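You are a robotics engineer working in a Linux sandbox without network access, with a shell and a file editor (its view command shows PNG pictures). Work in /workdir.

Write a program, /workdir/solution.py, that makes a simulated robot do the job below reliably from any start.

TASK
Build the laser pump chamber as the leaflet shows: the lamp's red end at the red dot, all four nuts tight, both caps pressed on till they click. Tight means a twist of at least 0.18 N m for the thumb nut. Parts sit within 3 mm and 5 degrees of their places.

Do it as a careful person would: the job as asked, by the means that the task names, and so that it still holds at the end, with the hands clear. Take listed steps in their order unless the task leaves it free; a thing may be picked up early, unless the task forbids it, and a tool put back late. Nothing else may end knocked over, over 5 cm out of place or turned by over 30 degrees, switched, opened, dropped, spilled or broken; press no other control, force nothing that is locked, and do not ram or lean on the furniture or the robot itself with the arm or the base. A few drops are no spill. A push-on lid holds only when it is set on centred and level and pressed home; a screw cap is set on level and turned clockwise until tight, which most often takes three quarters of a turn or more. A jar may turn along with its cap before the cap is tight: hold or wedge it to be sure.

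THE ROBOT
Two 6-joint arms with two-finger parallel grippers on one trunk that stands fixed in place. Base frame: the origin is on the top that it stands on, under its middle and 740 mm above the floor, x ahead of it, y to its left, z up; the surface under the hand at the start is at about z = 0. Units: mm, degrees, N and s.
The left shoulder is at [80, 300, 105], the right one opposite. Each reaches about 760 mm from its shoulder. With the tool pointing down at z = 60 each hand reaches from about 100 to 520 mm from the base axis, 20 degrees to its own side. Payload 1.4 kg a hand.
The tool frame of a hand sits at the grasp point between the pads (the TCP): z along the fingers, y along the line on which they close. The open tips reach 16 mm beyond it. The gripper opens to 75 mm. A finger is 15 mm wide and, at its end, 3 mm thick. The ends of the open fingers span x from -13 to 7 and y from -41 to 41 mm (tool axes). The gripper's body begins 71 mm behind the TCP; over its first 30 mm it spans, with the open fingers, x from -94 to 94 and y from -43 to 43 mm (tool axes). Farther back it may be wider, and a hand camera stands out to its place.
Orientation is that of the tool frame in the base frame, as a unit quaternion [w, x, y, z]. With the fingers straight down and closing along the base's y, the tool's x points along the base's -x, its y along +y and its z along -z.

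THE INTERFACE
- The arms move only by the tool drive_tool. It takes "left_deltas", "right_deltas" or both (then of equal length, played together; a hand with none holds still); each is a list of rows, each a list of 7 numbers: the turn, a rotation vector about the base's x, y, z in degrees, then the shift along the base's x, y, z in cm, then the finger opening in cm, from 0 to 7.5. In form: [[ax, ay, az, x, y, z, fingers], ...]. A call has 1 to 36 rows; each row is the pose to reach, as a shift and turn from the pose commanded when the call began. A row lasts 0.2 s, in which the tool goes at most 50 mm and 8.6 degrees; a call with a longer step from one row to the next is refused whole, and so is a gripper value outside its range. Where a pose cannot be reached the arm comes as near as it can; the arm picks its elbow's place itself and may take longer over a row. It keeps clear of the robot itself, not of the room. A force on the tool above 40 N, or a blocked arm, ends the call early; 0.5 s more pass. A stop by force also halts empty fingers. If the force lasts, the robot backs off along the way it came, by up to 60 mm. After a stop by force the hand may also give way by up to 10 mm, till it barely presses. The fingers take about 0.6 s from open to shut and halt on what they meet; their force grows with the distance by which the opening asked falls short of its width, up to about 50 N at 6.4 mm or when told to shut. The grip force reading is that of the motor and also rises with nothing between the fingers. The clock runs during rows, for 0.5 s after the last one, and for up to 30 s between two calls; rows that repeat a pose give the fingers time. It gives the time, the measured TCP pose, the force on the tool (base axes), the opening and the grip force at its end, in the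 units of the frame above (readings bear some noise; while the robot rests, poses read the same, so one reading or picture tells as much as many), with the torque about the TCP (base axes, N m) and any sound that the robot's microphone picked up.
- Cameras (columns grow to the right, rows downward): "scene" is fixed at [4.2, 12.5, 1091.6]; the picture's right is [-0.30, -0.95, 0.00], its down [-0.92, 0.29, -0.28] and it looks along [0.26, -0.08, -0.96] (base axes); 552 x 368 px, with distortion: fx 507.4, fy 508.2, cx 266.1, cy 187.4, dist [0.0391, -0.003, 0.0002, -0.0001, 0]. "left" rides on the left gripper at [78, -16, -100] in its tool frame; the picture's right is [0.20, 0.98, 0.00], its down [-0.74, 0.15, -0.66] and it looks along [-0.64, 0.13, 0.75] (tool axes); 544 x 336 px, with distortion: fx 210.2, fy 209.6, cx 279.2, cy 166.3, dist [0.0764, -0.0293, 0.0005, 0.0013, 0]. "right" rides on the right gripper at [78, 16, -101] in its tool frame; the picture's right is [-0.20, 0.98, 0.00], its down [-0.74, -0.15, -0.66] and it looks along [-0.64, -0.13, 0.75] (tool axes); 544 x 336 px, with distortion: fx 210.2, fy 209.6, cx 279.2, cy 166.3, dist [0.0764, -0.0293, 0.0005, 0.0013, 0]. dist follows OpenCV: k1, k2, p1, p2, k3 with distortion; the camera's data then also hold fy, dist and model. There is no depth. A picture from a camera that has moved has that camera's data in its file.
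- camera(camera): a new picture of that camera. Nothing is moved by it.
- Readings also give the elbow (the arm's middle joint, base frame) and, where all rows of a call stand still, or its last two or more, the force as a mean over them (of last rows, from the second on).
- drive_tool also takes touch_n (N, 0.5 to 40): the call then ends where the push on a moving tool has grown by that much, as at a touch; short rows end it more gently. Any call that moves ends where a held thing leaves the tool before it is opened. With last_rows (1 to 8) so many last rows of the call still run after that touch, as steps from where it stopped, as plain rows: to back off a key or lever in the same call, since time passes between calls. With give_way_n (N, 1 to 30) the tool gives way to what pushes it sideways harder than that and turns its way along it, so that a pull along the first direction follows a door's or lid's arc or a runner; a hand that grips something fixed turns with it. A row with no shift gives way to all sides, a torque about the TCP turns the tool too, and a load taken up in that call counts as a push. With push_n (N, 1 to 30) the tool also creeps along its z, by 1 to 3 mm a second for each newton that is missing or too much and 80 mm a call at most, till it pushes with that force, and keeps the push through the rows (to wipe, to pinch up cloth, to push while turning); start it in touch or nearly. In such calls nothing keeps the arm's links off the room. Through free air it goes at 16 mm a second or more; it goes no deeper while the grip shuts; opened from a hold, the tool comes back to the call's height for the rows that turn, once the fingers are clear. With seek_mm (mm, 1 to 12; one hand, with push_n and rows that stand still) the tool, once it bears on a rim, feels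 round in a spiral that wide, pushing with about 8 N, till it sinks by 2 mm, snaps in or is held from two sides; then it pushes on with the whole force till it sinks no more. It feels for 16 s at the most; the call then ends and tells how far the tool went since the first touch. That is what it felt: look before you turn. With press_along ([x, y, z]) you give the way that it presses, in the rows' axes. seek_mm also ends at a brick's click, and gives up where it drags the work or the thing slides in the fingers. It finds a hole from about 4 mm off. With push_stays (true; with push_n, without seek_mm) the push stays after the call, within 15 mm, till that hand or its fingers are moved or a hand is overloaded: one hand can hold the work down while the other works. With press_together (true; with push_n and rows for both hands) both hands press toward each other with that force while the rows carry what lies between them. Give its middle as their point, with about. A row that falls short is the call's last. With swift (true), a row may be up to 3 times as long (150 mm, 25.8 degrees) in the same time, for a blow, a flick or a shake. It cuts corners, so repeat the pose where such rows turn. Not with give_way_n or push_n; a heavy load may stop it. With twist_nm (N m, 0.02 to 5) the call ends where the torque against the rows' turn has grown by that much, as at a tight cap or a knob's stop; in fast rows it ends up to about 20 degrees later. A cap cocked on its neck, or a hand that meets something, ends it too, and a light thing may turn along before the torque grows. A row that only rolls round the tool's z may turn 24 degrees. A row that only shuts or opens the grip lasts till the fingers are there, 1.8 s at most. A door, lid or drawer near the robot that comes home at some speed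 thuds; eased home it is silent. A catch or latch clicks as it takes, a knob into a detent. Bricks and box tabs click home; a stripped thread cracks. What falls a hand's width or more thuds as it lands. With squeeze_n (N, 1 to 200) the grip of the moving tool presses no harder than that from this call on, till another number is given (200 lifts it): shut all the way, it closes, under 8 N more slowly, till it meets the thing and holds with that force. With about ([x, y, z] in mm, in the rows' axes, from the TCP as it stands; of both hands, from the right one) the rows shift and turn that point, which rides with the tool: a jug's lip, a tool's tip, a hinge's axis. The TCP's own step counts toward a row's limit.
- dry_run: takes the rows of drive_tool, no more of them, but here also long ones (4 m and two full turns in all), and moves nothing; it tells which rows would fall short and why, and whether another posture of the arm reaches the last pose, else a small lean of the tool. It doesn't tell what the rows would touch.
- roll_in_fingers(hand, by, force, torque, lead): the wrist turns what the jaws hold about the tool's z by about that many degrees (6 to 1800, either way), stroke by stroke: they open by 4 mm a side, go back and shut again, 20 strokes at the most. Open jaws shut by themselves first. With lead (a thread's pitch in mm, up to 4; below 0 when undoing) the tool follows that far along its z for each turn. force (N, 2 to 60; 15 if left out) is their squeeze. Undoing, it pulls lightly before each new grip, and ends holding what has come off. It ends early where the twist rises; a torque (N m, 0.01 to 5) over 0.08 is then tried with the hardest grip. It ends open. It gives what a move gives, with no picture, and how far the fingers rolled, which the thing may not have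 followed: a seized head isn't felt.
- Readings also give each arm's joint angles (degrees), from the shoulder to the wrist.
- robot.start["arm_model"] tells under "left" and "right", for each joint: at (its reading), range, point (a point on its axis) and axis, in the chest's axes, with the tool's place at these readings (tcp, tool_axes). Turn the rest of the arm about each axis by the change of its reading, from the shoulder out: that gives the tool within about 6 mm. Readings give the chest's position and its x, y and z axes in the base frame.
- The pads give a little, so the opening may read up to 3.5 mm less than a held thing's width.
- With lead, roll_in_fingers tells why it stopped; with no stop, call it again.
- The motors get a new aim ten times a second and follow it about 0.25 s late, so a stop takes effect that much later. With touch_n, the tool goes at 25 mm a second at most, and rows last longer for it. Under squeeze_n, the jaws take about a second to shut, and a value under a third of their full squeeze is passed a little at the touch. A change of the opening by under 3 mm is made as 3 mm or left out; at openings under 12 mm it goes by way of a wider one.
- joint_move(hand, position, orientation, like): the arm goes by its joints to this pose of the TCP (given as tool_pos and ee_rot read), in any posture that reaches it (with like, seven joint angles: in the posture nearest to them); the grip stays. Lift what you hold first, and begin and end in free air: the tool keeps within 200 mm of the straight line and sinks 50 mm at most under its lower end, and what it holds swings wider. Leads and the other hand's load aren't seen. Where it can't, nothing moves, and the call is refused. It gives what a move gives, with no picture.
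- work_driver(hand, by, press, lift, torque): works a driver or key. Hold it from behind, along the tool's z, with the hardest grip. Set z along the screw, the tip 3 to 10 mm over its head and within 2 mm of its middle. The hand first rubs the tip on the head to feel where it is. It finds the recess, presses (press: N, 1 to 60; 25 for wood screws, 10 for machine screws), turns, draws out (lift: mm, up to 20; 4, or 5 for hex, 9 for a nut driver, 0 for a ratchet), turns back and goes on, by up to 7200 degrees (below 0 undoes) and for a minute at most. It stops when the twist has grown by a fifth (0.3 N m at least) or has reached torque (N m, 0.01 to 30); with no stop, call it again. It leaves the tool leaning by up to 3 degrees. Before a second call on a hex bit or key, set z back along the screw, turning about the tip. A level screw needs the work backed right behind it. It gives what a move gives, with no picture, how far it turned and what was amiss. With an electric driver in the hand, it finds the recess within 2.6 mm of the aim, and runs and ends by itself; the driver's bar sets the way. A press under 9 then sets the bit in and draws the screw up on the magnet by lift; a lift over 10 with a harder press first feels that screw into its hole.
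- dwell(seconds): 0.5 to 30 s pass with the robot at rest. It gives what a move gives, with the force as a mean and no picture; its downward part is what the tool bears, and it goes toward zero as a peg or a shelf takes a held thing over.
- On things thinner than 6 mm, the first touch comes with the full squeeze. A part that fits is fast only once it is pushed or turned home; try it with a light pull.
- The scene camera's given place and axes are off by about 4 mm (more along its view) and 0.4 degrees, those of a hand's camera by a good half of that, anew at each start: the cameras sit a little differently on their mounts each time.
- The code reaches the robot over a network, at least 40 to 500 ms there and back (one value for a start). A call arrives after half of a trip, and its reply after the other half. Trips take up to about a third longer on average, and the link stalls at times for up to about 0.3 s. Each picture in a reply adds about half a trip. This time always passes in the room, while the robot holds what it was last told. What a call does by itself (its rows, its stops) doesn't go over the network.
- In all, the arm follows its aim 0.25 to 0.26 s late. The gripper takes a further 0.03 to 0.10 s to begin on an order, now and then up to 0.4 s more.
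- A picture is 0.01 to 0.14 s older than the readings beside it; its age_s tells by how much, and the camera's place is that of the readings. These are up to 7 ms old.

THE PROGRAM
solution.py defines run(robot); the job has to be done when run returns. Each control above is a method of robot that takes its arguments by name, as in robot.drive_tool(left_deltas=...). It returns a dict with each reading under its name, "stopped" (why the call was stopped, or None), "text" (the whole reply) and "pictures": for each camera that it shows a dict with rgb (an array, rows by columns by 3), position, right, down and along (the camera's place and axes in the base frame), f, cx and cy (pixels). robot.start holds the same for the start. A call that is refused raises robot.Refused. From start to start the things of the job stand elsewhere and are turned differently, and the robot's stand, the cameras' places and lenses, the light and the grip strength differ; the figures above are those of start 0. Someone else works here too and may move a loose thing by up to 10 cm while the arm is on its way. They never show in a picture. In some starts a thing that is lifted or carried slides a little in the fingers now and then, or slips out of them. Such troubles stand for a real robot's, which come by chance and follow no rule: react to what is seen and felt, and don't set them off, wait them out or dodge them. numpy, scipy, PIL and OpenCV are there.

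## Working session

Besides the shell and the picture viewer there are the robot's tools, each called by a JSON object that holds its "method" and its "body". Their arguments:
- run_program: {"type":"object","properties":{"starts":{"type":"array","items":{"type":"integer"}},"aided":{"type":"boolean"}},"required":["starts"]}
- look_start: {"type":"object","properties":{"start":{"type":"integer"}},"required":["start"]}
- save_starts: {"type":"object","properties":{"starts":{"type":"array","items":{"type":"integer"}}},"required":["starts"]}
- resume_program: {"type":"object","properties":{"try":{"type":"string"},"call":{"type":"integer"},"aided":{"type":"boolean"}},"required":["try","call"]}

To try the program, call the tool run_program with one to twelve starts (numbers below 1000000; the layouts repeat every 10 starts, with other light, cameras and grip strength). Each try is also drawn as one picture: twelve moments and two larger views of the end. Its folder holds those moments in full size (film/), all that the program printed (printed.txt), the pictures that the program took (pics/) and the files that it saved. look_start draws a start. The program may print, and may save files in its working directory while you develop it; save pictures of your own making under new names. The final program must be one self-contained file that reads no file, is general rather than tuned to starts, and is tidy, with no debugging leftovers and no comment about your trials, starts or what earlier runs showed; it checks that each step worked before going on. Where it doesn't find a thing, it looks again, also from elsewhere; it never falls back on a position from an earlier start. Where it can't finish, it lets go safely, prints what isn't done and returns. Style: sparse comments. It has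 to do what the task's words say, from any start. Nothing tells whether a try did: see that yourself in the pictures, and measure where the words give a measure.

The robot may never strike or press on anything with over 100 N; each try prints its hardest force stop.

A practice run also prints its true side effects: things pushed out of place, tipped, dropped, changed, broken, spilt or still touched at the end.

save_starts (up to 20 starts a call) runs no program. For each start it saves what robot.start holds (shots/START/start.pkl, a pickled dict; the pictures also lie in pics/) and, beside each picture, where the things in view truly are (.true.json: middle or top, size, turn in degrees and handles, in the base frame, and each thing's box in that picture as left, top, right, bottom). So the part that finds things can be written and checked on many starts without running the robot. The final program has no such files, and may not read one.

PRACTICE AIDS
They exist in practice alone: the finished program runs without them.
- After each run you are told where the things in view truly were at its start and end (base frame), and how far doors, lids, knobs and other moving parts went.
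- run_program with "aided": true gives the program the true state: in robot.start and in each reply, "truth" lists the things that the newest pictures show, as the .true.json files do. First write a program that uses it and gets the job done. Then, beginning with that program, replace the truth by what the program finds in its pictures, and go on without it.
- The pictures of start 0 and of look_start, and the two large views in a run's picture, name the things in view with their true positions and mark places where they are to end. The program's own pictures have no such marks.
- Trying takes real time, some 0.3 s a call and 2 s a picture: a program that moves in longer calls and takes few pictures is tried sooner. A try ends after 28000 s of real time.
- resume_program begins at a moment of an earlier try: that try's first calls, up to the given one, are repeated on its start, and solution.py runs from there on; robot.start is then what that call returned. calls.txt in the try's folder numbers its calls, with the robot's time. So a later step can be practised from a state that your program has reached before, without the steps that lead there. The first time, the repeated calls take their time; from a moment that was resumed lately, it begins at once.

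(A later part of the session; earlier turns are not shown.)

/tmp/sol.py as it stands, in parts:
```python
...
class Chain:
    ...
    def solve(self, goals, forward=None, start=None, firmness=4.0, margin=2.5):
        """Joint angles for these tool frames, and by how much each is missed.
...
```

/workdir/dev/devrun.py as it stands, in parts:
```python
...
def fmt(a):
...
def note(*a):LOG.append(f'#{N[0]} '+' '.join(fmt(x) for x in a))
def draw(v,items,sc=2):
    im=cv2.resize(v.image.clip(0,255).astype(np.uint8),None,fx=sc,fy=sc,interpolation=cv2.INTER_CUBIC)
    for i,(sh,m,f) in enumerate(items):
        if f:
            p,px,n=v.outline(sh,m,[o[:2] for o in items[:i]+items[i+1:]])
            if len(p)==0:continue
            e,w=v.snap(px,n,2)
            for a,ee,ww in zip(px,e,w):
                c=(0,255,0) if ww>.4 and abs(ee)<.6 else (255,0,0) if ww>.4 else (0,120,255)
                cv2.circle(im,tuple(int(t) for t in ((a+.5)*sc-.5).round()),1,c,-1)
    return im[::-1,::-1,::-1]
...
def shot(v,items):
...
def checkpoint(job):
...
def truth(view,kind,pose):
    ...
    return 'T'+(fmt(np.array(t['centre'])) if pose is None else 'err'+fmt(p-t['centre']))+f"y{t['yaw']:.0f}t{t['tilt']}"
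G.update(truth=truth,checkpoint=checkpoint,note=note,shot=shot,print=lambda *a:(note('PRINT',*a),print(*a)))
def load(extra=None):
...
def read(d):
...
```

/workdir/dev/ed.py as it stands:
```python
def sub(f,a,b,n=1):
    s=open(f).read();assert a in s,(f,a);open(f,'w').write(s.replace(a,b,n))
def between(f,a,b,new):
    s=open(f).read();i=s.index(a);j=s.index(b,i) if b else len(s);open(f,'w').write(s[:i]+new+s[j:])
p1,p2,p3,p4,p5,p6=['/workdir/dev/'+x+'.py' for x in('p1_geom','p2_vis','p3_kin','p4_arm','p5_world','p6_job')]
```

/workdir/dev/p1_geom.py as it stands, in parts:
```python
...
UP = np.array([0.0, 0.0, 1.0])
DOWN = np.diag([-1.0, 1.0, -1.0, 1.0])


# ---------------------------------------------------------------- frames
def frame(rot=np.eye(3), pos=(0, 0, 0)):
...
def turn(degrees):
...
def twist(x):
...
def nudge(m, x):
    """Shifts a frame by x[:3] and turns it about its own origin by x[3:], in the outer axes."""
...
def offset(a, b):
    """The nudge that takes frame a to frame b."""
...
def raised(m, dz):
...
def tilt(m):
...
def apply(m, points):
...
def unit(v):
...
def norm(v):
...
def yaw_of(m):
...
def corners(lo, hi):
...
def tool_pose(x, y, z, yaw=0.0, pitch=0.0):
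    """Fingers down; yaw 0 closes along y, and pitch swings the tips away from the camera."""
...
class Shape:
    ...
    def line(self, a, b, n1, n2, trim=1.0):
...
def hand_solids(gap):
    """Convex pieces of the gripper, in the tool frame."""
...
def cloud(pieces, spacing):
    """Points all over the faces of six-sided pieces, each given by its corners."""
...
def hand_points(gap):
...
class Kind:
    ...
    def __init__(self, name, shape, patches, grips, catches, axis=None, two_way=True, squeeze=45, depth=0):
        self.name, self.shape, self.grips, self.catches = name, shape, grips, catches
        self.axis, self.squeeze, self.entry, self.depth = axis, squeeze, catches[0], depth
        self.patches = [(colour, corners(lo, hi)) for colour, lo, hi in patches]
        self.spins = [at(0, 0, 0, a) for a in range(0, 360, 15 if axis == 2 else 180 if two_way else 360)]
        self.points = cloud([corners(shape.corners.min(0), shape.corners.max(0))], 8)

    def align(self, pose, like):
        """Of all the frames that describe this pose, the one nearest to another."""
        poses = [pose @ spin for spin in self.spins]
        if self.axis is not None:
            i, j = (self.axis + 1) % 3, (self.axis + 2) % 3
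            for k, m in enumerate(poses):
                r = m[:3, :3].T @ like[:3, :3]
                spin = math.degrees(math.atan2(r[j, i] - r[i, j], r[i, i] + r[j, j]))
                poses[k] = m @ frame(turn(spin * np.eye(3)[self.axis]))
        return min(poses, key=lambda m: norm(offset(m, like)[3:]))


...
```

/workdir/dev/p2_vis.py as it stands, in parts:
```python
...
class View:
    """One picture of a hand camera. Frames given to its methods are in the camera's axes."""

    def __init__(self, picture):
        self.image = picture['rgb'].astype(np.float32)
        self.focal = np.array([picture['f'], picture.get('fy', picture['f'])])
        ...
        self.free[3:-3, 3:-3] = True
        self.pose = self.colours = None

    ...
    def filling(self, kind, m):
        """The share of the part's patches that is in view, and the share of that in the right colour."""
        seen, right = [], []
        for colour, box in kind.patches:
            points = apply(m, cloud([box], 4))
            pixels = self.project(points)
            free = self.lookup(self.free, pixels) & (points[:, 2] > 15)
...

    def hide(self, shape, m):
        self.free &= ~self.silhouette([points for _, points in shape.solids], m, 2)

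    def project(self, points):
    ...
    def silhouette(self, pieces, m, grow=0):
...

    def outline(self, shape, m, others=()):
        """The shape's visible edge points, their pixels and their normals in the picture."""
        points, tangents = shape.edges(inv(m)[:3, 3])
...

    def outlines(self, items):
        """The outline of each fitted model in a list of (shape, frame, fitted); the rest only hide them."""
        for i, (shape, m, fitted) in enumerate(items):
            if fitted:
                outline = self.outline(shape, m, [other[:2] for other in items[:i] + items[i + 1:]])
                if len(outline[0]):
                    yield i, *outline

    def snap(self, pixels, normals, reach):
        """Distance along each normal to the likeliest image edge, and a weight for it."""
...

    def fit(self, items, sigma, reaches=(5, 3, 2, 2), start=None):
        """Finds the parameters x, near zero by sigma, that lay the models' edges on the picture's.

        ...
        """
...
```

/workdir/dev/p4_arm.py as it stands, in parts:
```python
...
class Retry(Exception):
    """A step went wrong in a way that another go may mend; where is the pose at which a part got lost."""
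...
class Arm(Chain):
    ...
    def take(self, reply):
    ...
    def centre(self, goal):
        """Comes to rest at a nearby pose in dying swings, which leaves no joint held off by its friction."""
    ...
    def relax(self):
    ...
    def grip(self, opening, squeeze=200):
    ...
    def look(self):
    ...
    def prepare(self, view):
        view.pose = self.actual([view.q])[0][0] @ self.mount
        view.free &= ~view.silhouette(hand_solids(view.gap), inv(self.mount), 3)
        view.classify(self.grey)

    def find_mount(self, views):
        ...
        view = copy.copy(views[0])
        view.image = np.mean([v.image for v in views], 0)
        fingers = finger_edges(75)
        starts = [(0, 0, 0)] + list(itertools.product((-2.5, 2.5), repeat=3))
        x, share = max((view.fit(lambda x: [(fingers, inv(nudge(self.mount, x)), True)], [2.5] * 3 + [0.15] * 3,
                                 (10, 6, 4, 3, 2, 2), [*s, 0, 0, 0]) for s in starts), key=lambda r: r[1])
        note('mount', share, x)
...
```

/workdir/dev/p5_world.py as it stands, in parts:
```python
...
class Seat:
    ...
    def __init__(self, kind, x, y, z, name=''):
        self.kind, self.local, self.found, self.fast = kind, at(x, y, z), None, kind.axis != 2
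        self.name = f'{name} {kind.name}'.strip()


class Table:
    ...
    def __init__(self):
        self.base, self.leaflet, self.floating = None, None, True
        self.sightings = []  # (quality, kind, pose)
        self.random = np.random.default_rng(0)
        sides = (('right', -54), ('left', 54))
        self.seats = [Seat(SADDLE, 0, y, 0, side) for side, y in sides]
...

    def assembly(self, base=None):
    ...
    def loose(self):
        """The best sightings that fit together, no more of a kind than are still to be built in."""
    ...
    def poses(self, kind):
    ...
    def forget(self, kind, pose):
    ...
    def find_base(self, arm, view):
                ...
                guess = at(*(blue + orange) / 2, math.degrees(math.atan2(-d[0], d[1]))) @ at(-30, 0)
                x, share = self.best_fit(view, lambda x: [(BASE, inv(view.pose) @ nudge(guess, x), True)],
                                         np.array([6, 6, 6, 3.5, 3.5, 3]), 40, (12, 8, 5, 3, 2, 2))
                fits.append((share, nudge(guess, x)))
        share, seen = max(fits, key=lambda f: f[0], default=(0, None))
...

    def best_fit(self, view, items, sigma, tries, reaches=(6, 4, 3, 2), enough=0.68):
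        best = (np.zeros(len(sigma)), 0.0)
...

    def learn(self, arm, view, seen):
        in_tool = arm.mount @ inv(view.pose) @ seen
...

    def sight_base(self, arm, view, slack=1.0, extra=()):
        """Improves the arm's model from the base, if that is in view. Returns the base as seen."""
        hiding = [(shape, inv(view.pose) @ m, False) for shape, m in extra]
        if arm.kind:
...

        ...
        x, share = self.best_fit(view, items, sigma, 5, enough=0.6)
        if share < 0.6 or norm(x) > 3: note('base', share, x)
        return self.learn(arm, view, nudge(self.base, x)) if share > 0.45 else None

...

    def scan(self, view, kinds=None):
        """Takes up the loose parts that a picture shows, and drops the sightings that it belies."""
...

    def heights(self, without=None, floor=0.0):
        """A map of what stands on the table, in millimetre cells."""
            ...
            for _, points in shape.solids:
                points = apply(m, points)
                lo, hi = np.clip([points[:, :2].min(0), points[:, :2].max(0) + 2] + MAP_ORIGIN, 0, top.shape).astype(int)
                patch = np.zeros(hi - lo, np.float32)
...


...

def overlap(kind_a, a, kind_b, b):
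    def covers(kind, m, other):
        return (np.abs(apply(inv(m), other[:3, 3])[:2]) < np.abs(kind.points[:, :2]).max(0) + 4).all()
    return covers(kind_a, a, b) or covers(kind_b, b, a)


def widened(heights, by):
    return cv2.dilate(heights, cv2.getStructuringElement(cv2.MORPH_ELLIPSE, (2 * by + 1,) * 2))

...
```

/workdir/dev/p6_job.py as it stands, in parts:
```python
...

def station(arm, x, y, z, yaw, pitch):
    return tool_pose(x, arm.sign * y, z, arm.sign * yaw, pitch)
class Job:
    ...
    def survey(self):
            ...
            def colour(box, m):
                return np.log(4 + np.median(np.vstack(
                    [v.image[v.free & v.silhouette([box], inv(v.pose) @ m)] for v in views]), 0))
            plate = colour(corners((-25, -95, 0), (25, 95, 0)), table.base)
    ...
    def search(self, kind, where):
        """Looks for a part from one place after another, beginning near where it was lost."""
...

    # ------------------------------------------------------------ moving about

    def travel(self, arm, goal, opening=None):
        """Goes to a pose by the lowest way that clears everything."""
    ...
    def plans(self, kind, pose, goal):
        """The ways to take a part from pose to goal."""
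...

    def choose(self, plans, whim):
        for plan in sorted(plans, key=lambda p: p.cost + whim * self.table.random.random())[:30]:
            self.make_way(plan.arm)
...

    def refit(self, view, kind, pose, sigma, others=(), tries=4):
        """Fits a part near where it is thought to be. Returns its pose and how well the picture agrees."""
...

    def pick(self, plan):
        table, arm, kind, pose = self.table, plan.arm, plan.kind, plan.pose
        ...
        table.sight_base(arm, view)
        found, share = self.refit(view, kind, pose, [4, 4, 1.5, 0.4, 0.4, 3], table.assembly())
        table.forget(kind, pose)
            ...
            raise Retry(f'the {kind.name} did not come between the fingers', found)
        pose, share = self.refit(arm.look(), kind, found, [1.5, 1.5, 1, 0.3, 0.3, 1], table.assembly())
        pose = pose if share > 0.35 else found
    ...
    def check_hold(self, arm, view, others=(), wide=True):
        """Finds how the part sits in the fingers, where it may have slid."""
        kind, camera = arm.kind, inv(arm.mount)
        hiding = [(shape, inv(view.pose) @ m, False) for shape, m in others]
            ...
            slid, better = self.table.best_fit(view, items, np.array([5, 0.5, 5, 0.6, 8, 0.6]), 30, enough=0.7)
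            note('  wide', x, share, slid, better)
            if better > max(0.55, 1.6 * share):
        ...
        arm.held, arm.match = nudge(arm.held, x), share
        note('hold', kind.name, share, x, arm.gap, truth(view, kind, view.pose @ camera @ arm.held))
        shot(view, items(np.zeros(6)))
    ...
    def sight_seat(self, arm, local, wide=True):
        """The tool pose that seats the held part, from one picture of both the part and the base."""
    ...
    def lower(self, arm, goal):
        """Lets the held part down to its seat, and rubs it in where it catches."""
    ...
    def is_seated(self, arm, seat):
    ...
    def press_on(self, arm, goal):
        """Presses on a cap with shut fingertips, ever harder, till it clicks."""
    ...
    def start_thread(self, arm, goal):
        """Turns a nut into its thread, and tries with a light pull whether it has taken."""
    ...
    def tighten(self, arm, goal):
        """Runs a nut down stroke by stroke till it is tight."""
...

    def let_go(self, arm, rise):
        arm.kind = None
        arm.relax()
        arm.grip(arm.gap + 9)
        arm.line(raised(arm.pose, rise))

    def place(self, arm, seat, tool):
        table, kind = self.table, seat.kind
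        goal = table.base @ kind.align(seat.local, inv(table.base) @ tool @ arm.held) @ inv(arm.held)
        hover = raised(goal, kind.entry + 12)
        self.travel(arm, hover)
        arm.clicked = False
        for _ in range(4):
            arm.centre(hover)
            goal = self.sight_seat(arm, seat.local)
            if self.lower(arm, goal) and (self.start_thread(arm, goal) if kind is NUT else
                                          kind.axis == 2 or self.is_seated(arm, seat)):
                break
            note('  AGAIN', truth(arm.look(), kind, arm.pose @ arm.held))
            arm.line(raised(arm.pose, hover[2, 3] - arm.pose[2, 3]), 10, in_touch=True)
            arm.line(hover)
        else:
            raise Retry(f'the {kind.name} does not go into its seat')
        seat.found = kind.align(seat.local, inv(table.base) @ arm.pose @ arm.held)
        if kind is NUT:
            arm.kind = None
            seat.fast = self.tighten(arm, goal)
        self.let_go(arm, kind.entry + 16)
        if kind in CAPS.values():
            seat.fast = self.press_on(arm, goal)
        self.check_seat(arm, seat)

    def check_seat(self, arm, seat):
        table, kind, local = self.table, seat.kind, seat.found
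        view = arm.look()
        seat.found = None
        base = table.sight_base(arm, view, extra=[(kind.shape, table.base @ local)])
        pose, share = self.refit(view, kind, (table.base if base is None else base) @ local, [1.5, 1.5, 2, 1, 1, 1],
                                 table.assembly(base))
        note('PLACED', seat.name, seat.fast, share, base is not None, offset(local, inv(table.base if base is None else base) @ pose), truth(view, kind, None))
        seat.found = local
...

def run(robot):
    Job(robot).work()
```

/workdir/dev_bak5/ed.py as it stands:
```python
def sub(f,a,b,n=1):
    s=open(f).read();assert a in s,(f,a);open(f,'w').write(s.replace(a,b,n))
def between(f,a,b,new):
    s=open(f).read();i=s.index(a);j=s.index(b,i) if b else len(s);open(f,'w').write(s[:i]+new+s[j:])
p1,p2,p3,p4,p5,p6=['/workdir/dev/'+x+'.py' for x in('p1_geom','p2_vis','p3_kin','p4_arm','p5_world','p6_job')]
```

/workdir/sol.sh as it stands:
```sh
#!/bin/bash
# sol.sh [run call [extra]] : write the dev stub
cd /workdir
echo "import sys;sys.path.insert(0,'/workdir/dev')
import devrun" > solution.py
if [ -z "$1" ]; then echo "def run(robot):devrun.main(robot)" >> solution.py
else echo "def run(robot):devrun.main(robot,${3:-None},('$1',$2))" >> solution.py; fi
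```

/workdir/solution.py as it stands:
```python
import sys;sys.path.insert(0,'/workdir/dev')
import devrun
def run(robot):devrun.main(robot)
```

```bash
cd /workdir && cat > /tmp/e2.py <<'EOF'
exec(open('/workdir/dev/ed.py').read())
between(p6,"    def let_go(self","def run(robot)",'''    def let_go(self, arm, rise):
        arm.kind = None
        arm.relax()
        arm.grip(arm.gap + 9)
        arm.line(raised(arm.pose, rise))

    def place(self, arm, seat, tool):
        table, kind = self.table, seat.kind
        goal = table.base @ kind.align(seat.local, inv(table.base) @ tool @ arm.held) @ inv(arm.held)
        hover = raised(goal, kind.entry + 12)
        self.travel(arm, hover)
        arm.clicked = False
        for aside in (0, 0, 1.3, 1.3):
            arm.centre(hover)
            goal = at(*aside * unit(table.random.normal(size=2))) @ self.sight_seat(arm, seat.local)
            if self.lower(arm, goal) and (self.start_thread(arm, goal) if kind is NUT else
                                          kind.axis == 2 or self.is_seated(arm, seat)):
                break
            note('  AGAIN', truth(arm.look(), kind, arm.pose @ arm.held))
            arm.line(raised(arm.pose, hover[2, 3] - arm.pose[2, 3]), 10, in_touch=True)
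            arm.line(hover)
        else:
            raise Retry(f'the {kind.name} does not go into its seat')
        seat.found = kind.align(seat.local, inv(table.base) @ arm.pose @ arm.held)
        arm.kind = None
        self.fasten(arm, seat, goal)

    def fasten(self, arm, seat, goal):
        """Finishes a part that the hand has brought to its seat, and leaves it."""
        kind = seat.kind
        fast = kind is not NUT or self.tighten(arm, goal)
        self.let_go(arm, kind.entry + 16)
        if kind in CAPS.values():
            fast = self.press_on(arm, goal)
        seat.fast = fast
        miss = self.inspect(arm, seat)
        if miss is None and not fast:
            seat.found = None
            raise Retry(f'the {kind.name} has left its seat', self.table.base @ seat.local)
        if miss is not None and (np.abs(miss) > [2.9, 2.9, 3.5, 4, 4, 4]).any():
            seat.fast = False
        if not seat.fast:
            raise Retry(f'the {kind.name} is not home yet')

    def inspect(self, arm, seat):
        """Looks at a part that is built in. Returns how far it is off its place, if it is seen."""
        table, kind, local = self.table, seat.kind, seat.found
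        view = arm.look()
        seat.found = None
        base = table.sight_base(arm, view, extra=[(kind.shape, table.base @ local)])
        base = table.base if base is None else base
        pose, share = self.refit(view, kind, base @ local, [1.5, 1.5, 2, 1, 1, 1], table.assembly(base))
        seat.found = kind.align(inv(base) @ pose, local) if share > 0.4 else local
        note('PLACED', seat.name, seat.fast, share, offset(local, seat.found), truth(view, kind, None))
        return offset(kind.align(seat.local, seat.found), seat.found) if share > 0.4 else None

    def revisit(self, seat, whim):
        """Brings an open hand over a part that is built in. Returns the arm and its pose for the grip."""
        pose = self.table.base @ seat.found
        plan = self.choose(self.plans(seat.kind, pose, pose), whim)
        if plan is None:
            raise Retry(f'the {seat.name} is out of reach')
        arm, over = plan.arm, raised(plan.put, seat.kind.entry + 16)
        self.travel(arm, over, plan.width + 12)
        arm.centre(over)
        self.inspect(arm, seat)
        arm.held = inv(plan.put) @ pose
        return arm, self.table.base @ seat.found @ inv(arm.held)

    def make_room(self, seat, whim):
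        """Slides the arched reflector away from a clamp's seat, which its end may overhang."""
        arch, side = next(s for s in self.table.seats if s.kind is ARCH), np.sign(seat.local[1, 3])
        if side * arch.found[1, 3] > (-0.5 if whim else 0.8):
            arm, tool = self.revisit(arch, whim)
            arm.line(raised(tool, 1), touch_n=12)
            arm.grip(0, 20)
            arm.line(at(0, -10 * side) @ tool, 4, in_touch=True)
            self.let_go(arm, 32)
            self.inspect(arm, arch)

    def put_back(self, arm):
        """Sets the held part down where it came from."""
        goal = self.origin @ inv(arm.held)
        self.travel(arm, raised(goal, 25))
        arm.line(raised(goal, -3), touch_n=8)
        self.table.sightings.append((0.3, arm.kind, self.origin))
        self.let_go(arm, 30)

    def free_hands(self):
        for arm in self.arms:
            if arm.kind:
                self.put_back(arm)
            elif arm.touching or arm.gap < 60 and arm.pose[2, 3] < 110:
                self.let_go(arm, 10)

    def fetch(self, seat, where, whim):
        table, kind = self.table, seat.kind
        self.search(kind, where)
        if not table.poses(kind):
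            raise Retry(f'the {kind.name} is nowhere to be seen')
        plan = self.choose([plan for pose in table.poses(kind)
                            for plan in self.plans(kind, pose, table.base @ seat.local)], whim)
        if plan is None:
            where = table.poses(kind)[0]
            table.forget(kind, where)
            raise Retry(f'the {kind.name} cannot be gripped where it seems to lie', where)
        self.pick(plan)
        return plan

    def install(self, seat):
        table, kind, where = self.table, seat.kind, None
        for attempt in range(8):
            try:
                if attempt:
                    self.free_hands()
                if seat.found is not None:
                    arm, tool = self.revisit(seat, 2 * attempt)
                    if kind.axis == 2 and tilt(seat.found) < 6 and norm(offset(seat.local, seat.found)[:2]) < 2.9:
                        arm.line(raised(tool, 2), touch_n=12)
                        self.fasten(arm, seat, table.base @ kind.align(seat.local, seat.found) @ inv(arm.held))
                        return True
                    table.sightings.append((1, kind, table.base @ seat.found))
                    seat.found = None
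                if kind is CLAMP:
                    self.make_room(seat, 2 * attempt)
                plan = self.fetch(seat, where, 2 * attempt)
                self.place(plan.arm, seat, plan.put)
                return True
            except Retry as trouble:
                print(f'Trouble with the {seat.name}: {trouble}.')
                where = trouble.where if trouble.where is not None else where
        return False

    def work(self):
        if self.table.base is None:
            self.survey()
        for seat in self.table.seats:
            if not seat.fast:
                checkpoint(self)
                if not self.install(seat):
                    break
        for step in [self.free_hands] + [functools.partial(self.park, arm) for arm in self.arms]:
            try:
                step()
            except Retry as trouble:
                print(f'Trouble while clearing the hands: {trouble}.')
        left = [seat.name for seat in self.table.seats if not seat.fast]
        print('Not done: ' + ', '.join(left) + '.' if left else 'The pump chamber is built.')


''')
sub(p5,"self.kind, self.local, self.found, self.fast = kind, at(x, y, z), None, kind.axis != 2","self.kind, self.local, self.found, self.fast = kind, at(x, y, z), None, False")
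EOF
python3 /tmp/e2.py && python3 dev/build.py /tmp/sol_test.py && python3 - <<'EOF'
import pickle,numpy as np
st=pickle.load(open('/workdir/runs/021_start36/log.pkl','rb'))
for s in ('left','right'):print(st['arm_model'][s]['range'],st['arm_model'][s]['at'],st['arm_model'][s]['point'],st['arm_model'][s]['tcp'])
EOF
grep -n "CHECKPOINT\|PLACED" runs/021_start36/notes.txt | cut -c1-120 | head -20
```

```text
1450 lines; longest 129
[[-148.0, 173.0], [-88.0, 118.0], [0.0, 0.0], [2.0, 175.0], [-88.0, 88.0], [2.0, 178.0], [-118.0, 118.0]] [0.43, 25.18, 0.0, 76.92, 78.64, 89.67, 0.38] [[60.0, 300.0, -40.9], [80.0, 299.8, 0.0], [80.0, 299.8, 0.0], [192.3, 299.0, 239.0], [444.4, 297.1, 246.3], [483.0, 296.8, 171.8], [443.0, 296.9, 137.0]] [397.4, 296.2, 6.6]
[[-148.0, 173.0], [-88.0, 118.0], [0.0, 0.0], [2.0, 175.0], [-88.0, 88.0], [2.0, 178.0], [-118.0, 118.0]] [0.42, 25.84, 0.0, 73.76, 81.85, 89.75, 0.38] [[60.0, -300.0, -40.9], [80.0, -299.8, 0.0], [80.0, -299.8, 0.0], [195.0, -299.0, 237.6], [446.6, -297.2, 256.0], [484.2, -296.9, 181.0], [443.9, -297.1, 146.7]] [396.5, -296.6, 16.8]
4:#38 CHECKPOINT
20:#64 PLACED right saddle True 0.88 True [-0.3 0.0 0.0 -0.0 -0.1 -0.2] T[333.0 -54.0 32.0]y-90t0
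21:#64 CHECKPOINT
38:#89 PLACED left saddle True 0.88 True [-0.3 -0.6 -0.6 -0.1 -0.0 -0.0] T[332.0 53.0 32.0]y-90t0
39:#89 CHECKPOINT
52:#114 PLACED flat reflector True 0.58 True [-0.1 1.2 0.3 0.2 -0.3 0.3] T[333.0 1.0 27.0]y-90t0
53:#114 CHECKPOINT
66:#137 PLACED laser rod True 0.72 True [0.5 -0.1 0.4 0.6 -0.0 0.1] T[347.0 0.0 44.0]y-90t9
67:#137 CHECKPOINT
79:#159 PLACED lamp True 0.70 True [0.1 0.6 -0.3 0.2 0.0 -0.1] T[320.0 0.0 44.0]y-90t9
80:#159 CHECKPOINT
106:#204 PLACED arched reflector True 0.79 True [0.3 1.2 0.6 0.0 0.0 0.1] T[333.0 1.0 46.0]y-90t0
107:#204 CHECKPOINT
123:#231 PLACED right clamp True 0.71 True [-0.3 -0.5 -0.7 0.1 -0.2 0.0] T[333.0 -55.0 53.0]y-90t0
124:#231 CHECKPOINT
```

```bash
cd /workdir && cat > /tmp/e3.py <<'EOF'
exec(open('/workdir/dev/ed.py').read())
# ---- pictures: all frames are in the world's axes
sub(p2,'"""One picture of a hand camera. Frames given to its methods are in the camera\'s axes."""','"""One picture of a hand camera, whose frame is pose."""')
sub(p2,"self.pose = self.colours = None","self.pose, self.colours = np.eye(4), None")
sub(p2,"            points = apply(m, cloud([box], 4))\n","            points = apply(inv(self.pose) @ m, cloud([box], 4))\n")
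sub(p2,"            points = apply(m, points)\n            if points[:, 2].max() > 10:","            points = apply(inv(self.pose) @ m, points)\n            if points[:, 2].max() > 10:")
sub(p2,'''        for i, (shape, m, fitted) in enumerate(items):
            if fitted:
                outline = self.outline(shape, m, [other[:2] for other in items[:i] + items[i + 1:]])
                if len(outline[0]):
                    yield i, *outline
''','''        models = [(shape, inv(self.pose) @ m) for shape, m, _ in items]
        for i, (_, _, fitted) in enumerate(items):
            if fitted:
                outline = self.outline(*models[i], models[:i] + models[i + 1:])
                if len(outline[0]):
                    yield i, *outline
''')
sub(p2,'''def outline(self, shape, m, others=()):
        """The shape's visible edge points, their pixels and their normals in the picture."""''','''def outline(self, shape, m, others):
        """A shape's visible edge points, their pixels and their normals; frames are in the camera's axes."""''')
between(p2,"    def fit(self",None,'''
def fit(views, items, sigma, reaches=(5, 3, 2, 2), start=None):
    """Finds the parameters x, near zero by sigma, that lay the models' edges on those of the pictures.

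    items(x) lists the models. Returns x and the share of the edge points that match.
    """
    sigma = np.array(sigma, float)
    x = np.zeros(len(sigma)) if start is None else np.array(start, float)
    share = 0.0
    for reach in reaches:
        varied = [items(x + d) for d in 0.01 * np.eye(len(x))]
        rows = []
        for view in views:
            camera = inv(view.pose)
            for i, points, pixels, normals in view.outlines(items(x)):
                moved = np.array([view.project(apply(camera @ v[i][1], points)) - pixels for v in varied])
                rows.append((100 * (moved * normals).sum(2).T, *view.snap(pixels, normals, reach)))
        if sum(len(r[0]) for r in rows) < 12:
            return x, 0.0
        jac, error, weight = (np.concatenate(a) for a in zip(*rows))
        step = np.zeros(len(x))
        for scale in np.geomspace(reach / 2, max(0.45, reach / 5), 5):
            w = weight / (1 + ((error - jac @ step) / scale) ** 2) ** 2 / 0.36
            step = np.linalg.solve(jac.T @ (jac * w[:, None]) + np.diag(sigma ** -2),
                                   jac.T @ (w * error) - x / sigma ** 2)
        x = x + step
        share = float((weight * np.exp(-0.5 * ((error - jac @ step) / 0.7) ** 2)).mean())
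    return x, share


def best_fit(views, items, sigma, tries, reaches=(6, 4, 3, 2), enough=0.68):
    best = (np.zeros(len(sigma)), 0.0)
    for i in range(tries):
        start = RANDOM.normal(size=len(sigma)) * sigma * 0.6 * (i > 0)
        best = max(best, fit(views, items, sigma, reaches, start), key=lambda r: r[1])
        if best[1] > enough:
            break
    return fit(views, items, sigma, (2,), best[0])


def fit_part(views, kind, pose, sigma, others=(), tries=4, **options):
    """Fits a part near where it is thought to be. Returns its pose and how well the pictures agree."""
    hiding = [(shape, m, False) for shape, m in others]
    x, share = best_fit(views, lambda x: [(kind.shape, nudge(pose, x), True)] + hiding, sigma, tries, **options)
    return kind.align(nudge(pose, x), pose), share
''')
sub(p1,"DOWN = np.diag([-1.0, 1.0, -1.0, 1.0])\n","DOWN = np.diag([-1.0, 1.0, -1.0, 1.0])\nRANDOM = np.random.default_rng(0)\n")
# ---- arm
sub(p4,"view.silhouette(hand_solids(view.gap), inv(self.mount), 3)","view.silhouette(hand_solids(view.gap), view.pose @ inv(self.mount), 3)")
sub(p4,"max((view.fit(lambda x: [(fingers, inv(nudge(self.mount, x)), True)], [2.5] * 3 + [0.15] * 3,\n                                 (10","max((fit([view], lambda x: [(fingers, inv(nudge(self.mount, x)), True)], [2.5] * 3 + [0.15] * 3,\n                            (10")
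sub(p4,"view.image = np.mean([v.image for v in views], 0)","view.image, view.pose = np.mean([v.image for v in views], 0), np.eye(4)")
# ---- world
sub(p5,"        self.random = np.random.default_rng(0)\n","")
between(p5,"                x, share = self.best_fit(view, lambda x: [(BASE","                fits.append",'''                x, share = best_fit([view], lambda x: [(BASE, nudge(guess, x), True)], [6, 6, 6, 3.5, 3.5, 3], 40,
                                    (12, 8, 5, 3, 2, 2))
''')
between(p5,"    def best_fit(","    def learn(","")
between(p5,"        hiding = [(shape, inv(view.pose) @ m, False) for shape, m in extra]","        if share < 0.6 or norm",'''        hiding = [(shape, m, False) for shape, m in extra]
        if arm.kind:
            hiding.append((arm.kind.shape, view.pose @ inv(arm.mount) @ arm.held, False))

        def items(x):
            return [(shape, m @ at(x[6], x[7], 0, x[8]) if shape is COVER.shape else m, shape in (BASE, COVER.shape))
                    for shape, m in self.assembly(nudge(self.base, x))] + hiding
        if sum(len(o[1]) for o in view.outlines(items(np.zeros(9)))) < 70 or view.distance(self.base) > 300:
            return None
        sigma = np.r_[slack * np.array([2, 2, 2, 0.6, 0.6, 0.5]), 0.4, 0.4, 0.3]
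        x, share = best_fit([view], items, sigma, 5, enough=0.6)
''')
sub(p2,"    def hide(self, shape, m):","    def distance(self, m):\n        return norm(m[:3, 3] - self.pose[:3, 3])\n\n    def hide(self, shape, m):")
between(p5,"    def scan(self","    def heights(",'''    def masked(self, view, things):
        view = copy.copy(view)
        view.free = view.free & ~view.silhouette([self.leaflet], np.eye(4))
        for shape, m in things:
            view.hide(shape, m)
        return view

    def scan(self, view):
        """Takes up the loose parts that a picture shows, and drops the sightings that it belies."""
        view = self.masked(view, self.assembly())
        found = []
        for kind in dict.fromkeys(s.kind for s in self.seats if s.found is None):
            for lie in kind.lies if kind in self.fallen else kind.lies[:1]:
                for guess in view.search(kind, lie, 6 if kind is NUT else 3):
                    x, share = fit([view], lambda x: [(kind.shape, nudge(guess, x), True)],
                                   [5, 5, 1.5, 0.3, 0.3, 6], (6, 4, 3, 2))
                    pose = nudge(guess, x)
                    quality = share * np.prod(view.filling(kind, pose))
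                    if quality > 0.27:
                        found.append((quality * min(1, 270 / view.distance(pose)), kind, pose))
        fresh = []
        for quality, kind, pose in sorted(found, key=lambda f: -f[0] * len(f[1].points) ** 0.15):
            if view.filling(kind, pose)[0] > 0.4:
                fresh.append((quality, kind, pose))
                view.hide(kind.shape, pose)
        for sighting in self.sightings:
            seen, right = view.filling(*sighting[1:])
            if seen < 0.6 or right > 0.3 or view.distance(sighting[2]) > 350 or sighting[0] > 1:
                fresh.append(sighting)
        self.sightings = fresh

''')
sub(p5,"        self.sightings = []  # (quality, kind, pose)\n","        self.sightings, self.fallen = [], set()  # (quality, kind, pose); kinds\n")
# ---- job
sub(p6,"v.silhouette([box], inv(v.pose) @ m)","v.silhouette([box], m)")
sub(p6,"whim * self.table.random.random()","whim * RANDOM.random()")
sub(p6,"unit(table.random.normal(size=2))","unit(RANDOM.normal(size=2))")
between(p6,"    def refit(","    def pick(",'''    def refit(self, view, kind, pose, sigma, base=None):
        """Finds a part near where it is thought to be. Returns its pose and how well the picture agrees."""
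        found, share = fit_part([view], kind, pose, sigma, self.table.assembly(base))
        seen, right = view.filling(kind, found)
        note('refit', kind.name, share, seen, right, offset(pose, found), truth(view, kind, found))
        shot(view, [(kind.shape, found, True)] + [(*other, False) for other in self.table.assembly(base)])
        return found, share if right > 0.2 or seen < 0.15 or share > 0.6 else 0

''')
sub(p6,"[4, 4, 1.5, 0.4, 0.4, 3], table.assembly())","[4, 4, 1.5, 0.4, 0.4, 3])")
sub(p6,"[1.5, 1.5, 1, 0.3, 0.3, 1], table.assembly())","[1.5, 1.5, 1, 0.3, 0.3, 1])")
sub(p6,"[1.5, 1.5, 2, 1, 1, 1], table.assembly(base))","[1.5, 1.5, 2, 1, 1, 1], base)")
between(p6,"        kind, camera = arm.kind, inv(arm.mount)","            note('  wide'",'''        kind, tool = arm.kind, view.pose @ inv(arm.mount)

        def items(x):
            return [(kind.shape, tool @ nudge(arm.held, x), True)] + [(shape, m, False) for shape, m in others]
        x, share = best_fit([view], items, [1, 0.5, 0.7, 0.6, 1.5, 0.6], 4)
        if wide and share < max(0.45, 0.7 * arm.match):
            slid, better = best_fit([view], items, [5, 0.5, 5, 0.6, 8, 0.6], 30, enough=0.7)
''')
sub(p6,"truth(view, kind, view.pose @ camera @ arm.held)","truth(view, kind, tool @ arm.held)")
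# ---- lies
sub(p1,'''        self.points = cloud([corners(shape.corners.min(0), shape.corners.max(0))], 8)
''','''        self.points = cloud([corners(shape.corners.min(0), shape.corners.max(0))], 8)
        self.middle, self.size = self.points.mean(0), np.ptp(self.points, axis=0)
        rolls = [frame(turn([a, 0, 0])) for a in ((0, 90, 180) if self.size[1] < 30 else (0,))]
        self.lies = [at(0, 0, 20)] * (axis == 1) + [raised(m, -apply(m, self.points)[:, 2].min()) for m in rolls]
''')
d='/workdir/dev/devrun.py'
sub(d,'''    for i,(sh,m,f) in enumerate(items):
        if f:
            p,px,n=v.outline(sh,m,[o[:2] for o in items[:i]+items[i+1:]])
            if len(p)==0:continue
''','''    for i,p,px,n in v.outlines(items):
        if 1:
''')
EOF
python3 /tmp/e3.py && cat dev/sv.py /tmp/t1.py; grep -n "best_fit\|\.fit(" dev/p*.py
```

```text
# survey replay: returns job + views
import sys;sys.path.insert(0,'/workdir/dev')
import devrun,glob,pickle
devrun.load();globals().update({k:v for k,v in devrun.G.items() if not k.startswith('__')})
def survey(d):
    devrun.N[0]=0;devrun.LOG.clear();R=devrun.Replay(d);job=Job(R);V=[]
    scan=Table.scan;Table.scan=lambda s,v,*a:V.append(v)
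    try:job.survey()
    finally:Table.scan=scan
    return job,V,R
exec(open('/workdir/dev/sv.py').read())
for d in sys.argv[1:]:
    job,V,R=survey(d);t=time.time() if 0 else 0
    for v in V:job.table.scan(v)
    L=job.table.loose();print(d,len(L),sorted(k.name for k,m in L))
    for s in job.table.seats:
        P=[p for m in job.table.poses(s.kind) for p in job.plans(s.kind,m,job.table.base@s.local)]
        if P:
            p=min(P,key=lambda p:p.cost);print(s.name,len(P),round(p.cost,1),p.arm.side,round(180-tilt(p.take)),round(yaw_of(p.take)),round(yaw_of(p.put)));job.table.forget(s.kind,p.pose)
        else:print(s.name,'NONE')
        s.found=s.local
    print(job.table.leaflet[:2])
dev/p2_vis.py:193:def best_fit(views, items, sigma, tries, reaches=(6, 4, 3, 2), enough=0.68):
dev/p2_vis.py:206:    x, share = best_fit(views, lambda x: [(kind.shape, nudge(pose, x), True)] + hiding, sigma, tries, **options)
dev/p5_world.py:56:                x, share = best_fit([view], lambda x: [(BASE, nudge(guess, x), True)], [6, 6, 6, 3.5, 3.5, 3], 40,
dev/p5_world.py:85:        x, share = best_fit([view], items, sigma, 5, enough=0.6)
dev/p6_job.py:233:        x, share = best_fit([view], items, [1, 0.5, 0.7, 0.6, 1.5, 0.6], 4)
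dev/p6_job.py:235:            slid, better = best_fit([view], items, [5, 0.5, 5, 0.6, 8, 0.6], 30, enough=0.7)
```

```bash
cd /workdir && cat > /tmp/e4.py <<'EOF'
exec(open('/workdir/dev/ed.py').read())
sub(p5," or sighting[0] > 1:",":")
between(p5,"def overlap(","def widened(",'''def overlap(kind_a, a, kind_b, b):
    between = (apply(b, kind_b.middle) - apply(a, kind_a.middle)) * [1, 1, 0]
    return any((np.abs(between @ m[:3, :3]) < kind.size / 2 + 4).all() for kind, m in ((kind_a, a), (kind_b, b)))


''')
sub(p5,"    def heights(",'''    def find_fallen(self, views, kind, spot):
        """Takes up a part that may lie anyhow and on anything, from pictures of one spot."""
        things = self.assembly()
        views = [self.masked(view, [thing for thing in things if thing[0] is kind.shape]) for view in views]
        around = np.linalg.norm(np.mgrid[0:800, -600:600].T - spot, axis=2).T < 50
        levels = [z for z, _ in collections.Counter(self.heights()[around].round()).most_common(3) if z > 0]
        guesses = [guess for view in views for lie in kind.lies for z in [0] + levels
                   for guess in view.search(kind, raised(lie, z), 2)]
        guesses += [raised(self.base @ seat.local, z) for seat in self.seats if seat.kind is kind and seat.found is None
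                    for z in (0, 5, *kind.catches)]
        for guess in guesses:
            pose, share = fit_part(views, kind, guess, [5, 5, 4, 5, 5, 6], things, 1)
            seen, right = np.transpose([view.filling(kind, pose) for view in views])
            quality = share * np.average(right, weights=seen + 1e-6)
            if quality > 0.27 and seen.max() > 0.5:
                self.sightings.append((1 + quality, kind, pose))
        note('fallen', len(guesses), levels, [fmt((q, m[:3, 3], tilt(m))) for q, k, m in sorted(self.sightings, key=lambda s: -s[0]) if k is kind and q > 1][:5])

    def heights(''')
sub(p1,'''    def align(self, pose, like):''','''    def is_toppled(self, pose):
        return self.axis != 1 and tilt(pose) > 50

    def align(self, pose, like):''')
sub(p6,"    # ------------------------------------------------------------ moving about",'''    def examine(self, kind, where):
        """Looks from several sides at the place where a part has fallen."""
        table, spot = self.table, apply(where, kind.middle)[:2]
        table.fallen.add(kind)
        table.forget(kind, where)
        arm, maps = self.arms[int(spot[1] > 0)], self.maps()
        z = 60 + max(20, widened(maps[0], 30)[tuple((spot.clip(-599, 599) + MAP_ORIGIN).astype(int))])
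        tools = np.array([tool_pose(*spot + shift, z, yaw, lean) for yaw in range(-180, 180, 20) for lean in (0, 15)
                          for shift in ((0, 0), (-50, 0), (0, 50))])
        costs = self.costs(arm, tools, 0, 75, maps) + np.linalg.norm(tools[:, :2, 3] - spot, axis=1) / 10
        views = []
        while len(views) < 3 and np.isfinite(costs).any():
            tool = tools[costs.argmin()]
            costs[tools[:, :3, 1] @ tool[:3, 1] > 0.6] = np.inf
            self.travel(arm, tool, 75)
            views.append(arm.look())
            table.sight_base(arm, views[-1])
        if views:
            table.find_fallen(views, kind, spot)
        for pose in table.poses(kind):
            for view in views: shot(view, [(kind.shape, pose, True)])
            note('  lies', pose[:3, 3], tilt(pose), truth(views[-1], kind, pose))

    # ------------------------------------------------------------ moving about''')
sub(p6,"    def choose(self",'''    def rolls(self, kind, pose):
        """The ways to roll a toppled part over at a free spot, by as much as makes it fall onto its next face."""
        maps = self.maps((kind, pose))
        room = cv2.distanceTransform((maps[0] < 1).astype(np.uint8), cv2.DIST_L2, 3)
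        spots = [(x, y) for x in range(180, 480, 35) for y in range(-340, 380, 35)
                 if room[x, y + MAP_ORIGIN[1]] > kind.size.max() / 2 + 30]
        lying = tilt(pose) < 135 and tilt(pose) > 45
        x, y, _ = pose[:3, 2 if lying else 1]
        middle = at(*apply(pose, kind.middle), math.degrees(math.atan2(-x, y)))
        for arm, (roll, grasp, width) in itertools.product(self.arms, ROLLS(kind, lying)):
            starts = middle @ np.array(kind.spins if kind.axis == 2 and not lying else [at(0, 0, 0, 0), at(0, 0, 0, 180)][:2 - lying])
            cost = self.costs(arm, starts @ grasp, 30, width + 16, maps)
            start = starts[cost.argmin()]
            if np.isinf(cost.min()) or not spots:
                continue
            rolled = twist([0, 0, 0, roll, 0, 0])
            low = np.vstack([apply(inv(start) @ pose, kind.shape.corners), apply(grasp, hand_points(width)[:200])])
            rolled = raised(rolled, -apply(rolled, low)[:, 2].min()) @ grasp
            tools = np.array([at(*spot, 0, yaw) for spot in spots for yaw in range(0, 360, 30)]) @ rolled
            total = self.costs(arm, raised(tools, 5), 30, width, maps) + cost.min()
            total += np.linalg.norm(tools[:, :3, 3] - start[:3, 3], axis=1) / 100
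            for i in np.argsort(total)[:6]:
                if np.isfinite(total[i]):
                    yield Plan(total[i] + 20, arm, kind, pose, width, start @ grasp, tools[i])

    def choose(self''')
sub(p6,"    def put_back(self",'''    def roll_over(self, plan):
        arm = plan.arm
        self.travel(arm, raised(plan.put, 30))
        arm.line(raised(plan.put, 8))
        arm.line(raised(plan.put, -3), 4, touch_n=10)
        note('  set down', offset(arm.pose, plan.put), arm.force)
        shot(arm.look(), [])
        where, arm.kind = arm.pose @ arm.held, None
        arm.relax()
        arm.opening = arm.gap + 10
        arm.line(raised(arm.pose, 4 * abs(arm.pose[2, 1])), 2)
        shot(arm.look(), [])
        arm.line(arm.pose @ at(0, 0, -35), 8)
        shot(arm.look(), [])
        self.examine(plan.kind, where)

    def put_back(self''')
sub(p6,"def station(",'''def ROLLS(kind, lying):
    if kind.axis == 2:
        return [(66, twist([0, 0, 0, -33, 0, 0]) @ tool_pose(0, 0, -3, yaw) @ at(0, 0, -16), round(kind.size[0])) for yaw in (-90, 90)]
    width, height = kind.size[[2, 1] if lying else [1, 2]]
    return [(62, tool_pose(0, 0, 1, yaw) @ at(0, 0, -16), round(width)) for yaw in (0, 180)]


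def station(''')
sub('/workdir/dev/devrun.py',"G.update(truth=truth,","G.update(fmt=fmt,truth=truth,")
EOF
python3 /tmp/e4.py && cat > /tmp/t2.py <<'EOF'
exec(open('/workdir/dev/sv.py').read())
import time
for d in sys.argv[1:]:
    job,V,R=survey(d)
    for v in V:job.table.scan(v)
    L=job.table.loose();print(d,len(L))
    for kind in (SADDLE,CLAMP,NUT,CAPS['blue']):
        m0=job.table.poses(kind)[0]
        for lie in kind.lies:
            m=at(*m0[:2,3],0,yaw_of(m0))@lie
            job.table.forget(kind,m0);job.table.sightings.append((1,kind,m))
            t=time.time();P=list(job.rolls(kind,m))
            if P:
                p=min(P,key=lambda p:p.cost);print(kind.name,round(tilt(lie)),len(P),round(p.cost,1),p.arm.side,p.take[:3,3].round(),p.take[:3,2].round(1),p.put[:3,3].round(),p.put[:3,2].round(1),round(tilt(p.put@inv(p.take)@m)),round(time.time()-t,1))
            else:print(kind.name,round(tilt(lie)),'NONE')
EOF
OMP_NUM_THREADS=1 python3 /tmp/t2.py runs/021_start31 runs/021_start36
```

```text
runs/021_start31 15
saddle 0 12 21.6 right [ 287. -217.   29.] [ 0.  0. -1.] [ 180. -145.   22.] [ 0.   0.9 -0.5] 62 0.2
saddle 90 6 21.9 right [ 288. -229.   26.] [ 0.  0. -1.] [ 165. -165.   23.] [ 0.9 -0.  -0.5] 28 0.2
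saddle 180 12 21.6 right [ 287. -217.   29.] [ 0.  0. -1.] [ 180. -145.   22.] [ 0.   0.9 -0.5] 118 0.2
clamp 0 12 26.1 right [ 257. -402.   26.] [ 0.  0. -1.] [ 165. -165.   20.] [ 0.9 -0.  -0.5] 62 0.2
clamp 90 6 28.3 right [ 261. -411.   26.] [ 0.  0. -1.] [ 165. -165.   20.] [ 0.9 -0.  -0.5] 28 0.2
clamp 180 12 26.1 right [ 257. -402.   26.] [ 0.  0. -1.] [ 165. -165.   20.] [ 0.9 -0.  -0.5] 118 0.2
thumb nut 0 NONE
thumb nut 90 12 21.5 right [ 437. -219.   24.] [-0.   0.5 -0.8] [ 419. -204.   20.] [ 0.5  0.3 -0.8] 24 0.5
thumb nut 180 NONE
blue cap 0 18 22.5 left [451.  55.  21.] [ 0.5 -0.3 -0.8] [359. 191.  23.] [-0.3 -0.5 -0.8] 66 0.8
blue cap 90 6 26.9 right [457.  34.  20.] [-0.   0.5 -0.8] [209.  49.  24.] [ 0.5 -0.3 -0.8] 24 0.3
blue cap 180 18 22.5 left [451.  55.  21.] [ 0.5 -0.3 -0.8] [359. 191.  23.] [-0.3 -0.5 -0.8] 114 0.8
runs/021_start36 15
saddle 0 12 21.5 right [ 212. -213.   29.] [ 0.  0. -1.] [ 180. -145.   22.] [ 0.   0.9 -0.5] 62 0.3
saddle 90 12 21.5 right [ 219. -203.   26.] [ 0.  0. -1.] [ 180. -145.   23.] [ 0.   0.9 -0.5] 28 0.3
saddle 180 12 21.5 right [ 212. -213.   29.] [ 0.  0. -1.] [ 180. -145.   22.] [ 0.   0.9 -0.5] 118 0.3
clamp 0 12 23.8 right [ 367. -345.   26.] [ 0.  0. -1.] [165. -95.  20.] [ 0.9 -0.  -0.5] 62 0.3
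clamp 90 6 25.3 right [ 369. -354.   26.] [ 0.  0. -1.] [165. -95.  20.] [ 0.9 -0.  -0.5] 28 0.2
clamp 180 12 23.8 right [ 367. -345.   26.] [ 0.  0. -1.] [165. -95.  20.] [ 0.9 -0.  -0.5] 118 0.3
thumb nut 0 12 24.8 right [455.  42.  18.] [-0.1  0.5 -0.8] [211.  39.  23.] [ 0.3  0.5 -0.8] 66 0.6
thumb nut 90 6 23.8 right [453.  35.  24.] [-0.   0.5 -0.8] [211. -54.  20.] [ 0.3 -0.5 -0.8] 24 0.2
thumb nut 180 12 24.8 right [455.  42.  18.] [-0.1  0.5 -0.8] [211.  39.  25.] [ 0.3  0.5 -0.8] 114 0.6
blue cap 0 18 21.3 left [456. 115.  21.] [-0.1 -0.5 -0.8] [454. 119.  23.] [ 0.5 -0.3 -0.8] 66 0.8
blue cap 90 6 24.0 right [455.  90.  20.] [-0.   0.5 -0.8] [209.  49.  24.] [ 0.5 -0.3 -0.8] 24 0.2
blue cap 180 18 21.3 left [456. 115.  21.] [-0.1 -0.5 -0.8] [454. 119.  23.] [ 0.5 -0.3 -0.8] 114 0.8
```

```bash
cd /workdir && python3 - <<'EOF'
exec(open('/workdir/dev/ed.py').read())
between(p6,"    if kind.axis == 2:\n        return [(66","    width, height","")
EOF
cat > dev/x5.py <<'EOF'
def patch(job):
    job.table.fallen=set()
    for a in job.arms:a.touching=False
    for s in job.table.seats:s.fast=s.found is not None
def work(self):
    table=self.table
    for kind in (SADDLE,CAPS['blue'],NUT,CLAMP):
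        pose=table.poses(kind)[0]
        for i in range(4):
            try:
                plan=self.choose(self.rolls(kind,pose),0)
                if plan is None:note('NO PLAN');break
                self.pick(plan);self.roll_over(plan)
                where=plan.put
            except Retry as t:
                note('RETRY',t);where=t.where if t.where is not None else pose
                self.free_hands();self.examine(kind,where)
            new=min(table.poses(kind),key=lambda m:norm(m[:2,3]-where[:2,3]),default=None)
            if new is None:note('LOST');break
            note('RESULT',kind.name,tilt(pose),'->',tilt(new));pose=new
Job.work=work
EOF
./sol.sh 021_start36 38 "'/workdir/dev/x5.py'"; cat solution.py; sed -n 36,42p runs/021_start36/calls.txt | cut -c1-100
```

```text
import sys;sys.path.insert(0,'/workdir/dev')
import devrun
def run(robot):devrun.main(robot,'/workdir/dev/x5.py',('021_start36',38))
36 52.2 s drive_tool
37 52.3 s camera
38 54.3 s drive_tool
39 67.5 s dry_run
40 69.9 s drive_tool
41 70.0 s camera
42 71.4 s drive_tool
```

{"method": "resume_program", "body": {"try": "021_start36", "call": 38, "aided": true}}

```text
start 36: the program ran to its end; ended at 83 s after 31 calls; force stops 0; side effects: none; picture: runs/022_start36/film.png
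truly, at the start (base frame, mm): tube saddle middle [320.0, -170.0, 12.0], turned -93.0 degrees; tube clamp middle [295.0, -278.0, 9.0], turned -85.0 degrees; tube saddle middle [210.0, -212.0, 12.0], turned -124.0 degrees; tube clamp middle [367.0, -342.0, 9.0], turned -71.0 degrees; flat reflector middle [446.0, 197.0, 7.0], turned -6.0 degrees; arched reflector middle [473.0, 306.0, 15.0], turned 25.0 degrees; laser rod middle [349.0, 215.0, 20.0], turned -93.0 degrees; arc lamp middle [301.0, 217.0, 20.0], turned -93.0 degrees; chamber cover middle [437.0, -233.0, 13.0], turned -89.0 degrees; thumb nut middle [450.0, 51.0, 8.0], turned -85.0 degrees; thumb nut middle [467.0, -2.0, 8.0], turned -56.0 degrees; thumb nut middle [477.0, -83.0, 8.0], turned -68.0 degrees; thumb nut middle [434.0, -134.0, 8.0], turned -99.0 degrees; blue port cap middle [449.0, 110.0, 11.0], turned -83.0 degrees; orange port cap middle [491.0, 75.0, 11.0], turned -79.0 degrees; tube rest middle [325.0, 216.0, 10.0], turned -93.0 degrees
truly, at the end (base frame, mm): tube saddle middle [327.0, -167.0, 12.0], turned -94.0 degrees; tube clamp middle [295.0, -278.0, 9.0], turned -85.0 degrees; tube saddle middle [181.0, -102.0, 9.0], turned -88.0 degrees; tube clamp middle [367.0, -342.0, 9.0], turned -71.0 degrees; flat reflector middle [446.0, 197.0, 7.0], turned -6.0 degrees; arched reflector middle [473.0, 306.0, 15.0], turned 25.0 degrees; laser rod middle [349.0, 215.0, 20.0], turned -93.0 degrees; arc lamp middle [301.0, 217.0, 20.0], turned -93.0 degrees; chamber cover middle [437.0, -233.0, 13.0], turned -89.0 degrees; thumb nut middle [450.0, 51.0, 8.0], turned -85.0 degrees; thumb nut middle [467.0, -2.0, 8.0], turned -56.0 degrees; thumb nut middle [477.0, -83.0, 8.0], turned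 -68.0 degrees; thumb nut middle [434.0, -134.0, 8.0], turned -99.0 degrees; blue port cap middle [449.0, 110.0, 11.0], turned -83.0 degrees; orange port cap middle [491.0, 75.0, 11.0], turned -79.0 degrees; tube rest middle [325.0, 216.0, 10.0], turned -93.0 degrees
restore(state,robot).work()
             ~~~~~~~~~~~~~~~~~~~~~~~~~^^
  File "/workdir/dev/x5.py", line 17, in work
    self.free_hands();self.examine(kind,where)
                      ~~~~~~~~~~~~^^^^^^^^^^^^
  File "/workdir/dev/p6_job.py", line 94, in examine
    self.travel(arm, tool, 75)
    ~~~~~~~~~~~^^^^^^^^^^^^^^^
  File "/workdir/dev/p6_job.py", line 108, in travel
    self.go(arm, goal, opening)
    ~~~~~~~^^^^^^^^^^^^^^^^^^^^
  File "/workdir/dev/p6_job.py", line 151, in go
    raise Retry(f'the {arm.side} arm was held up on its way')
job.Retry: the right arm was held up on its way
```

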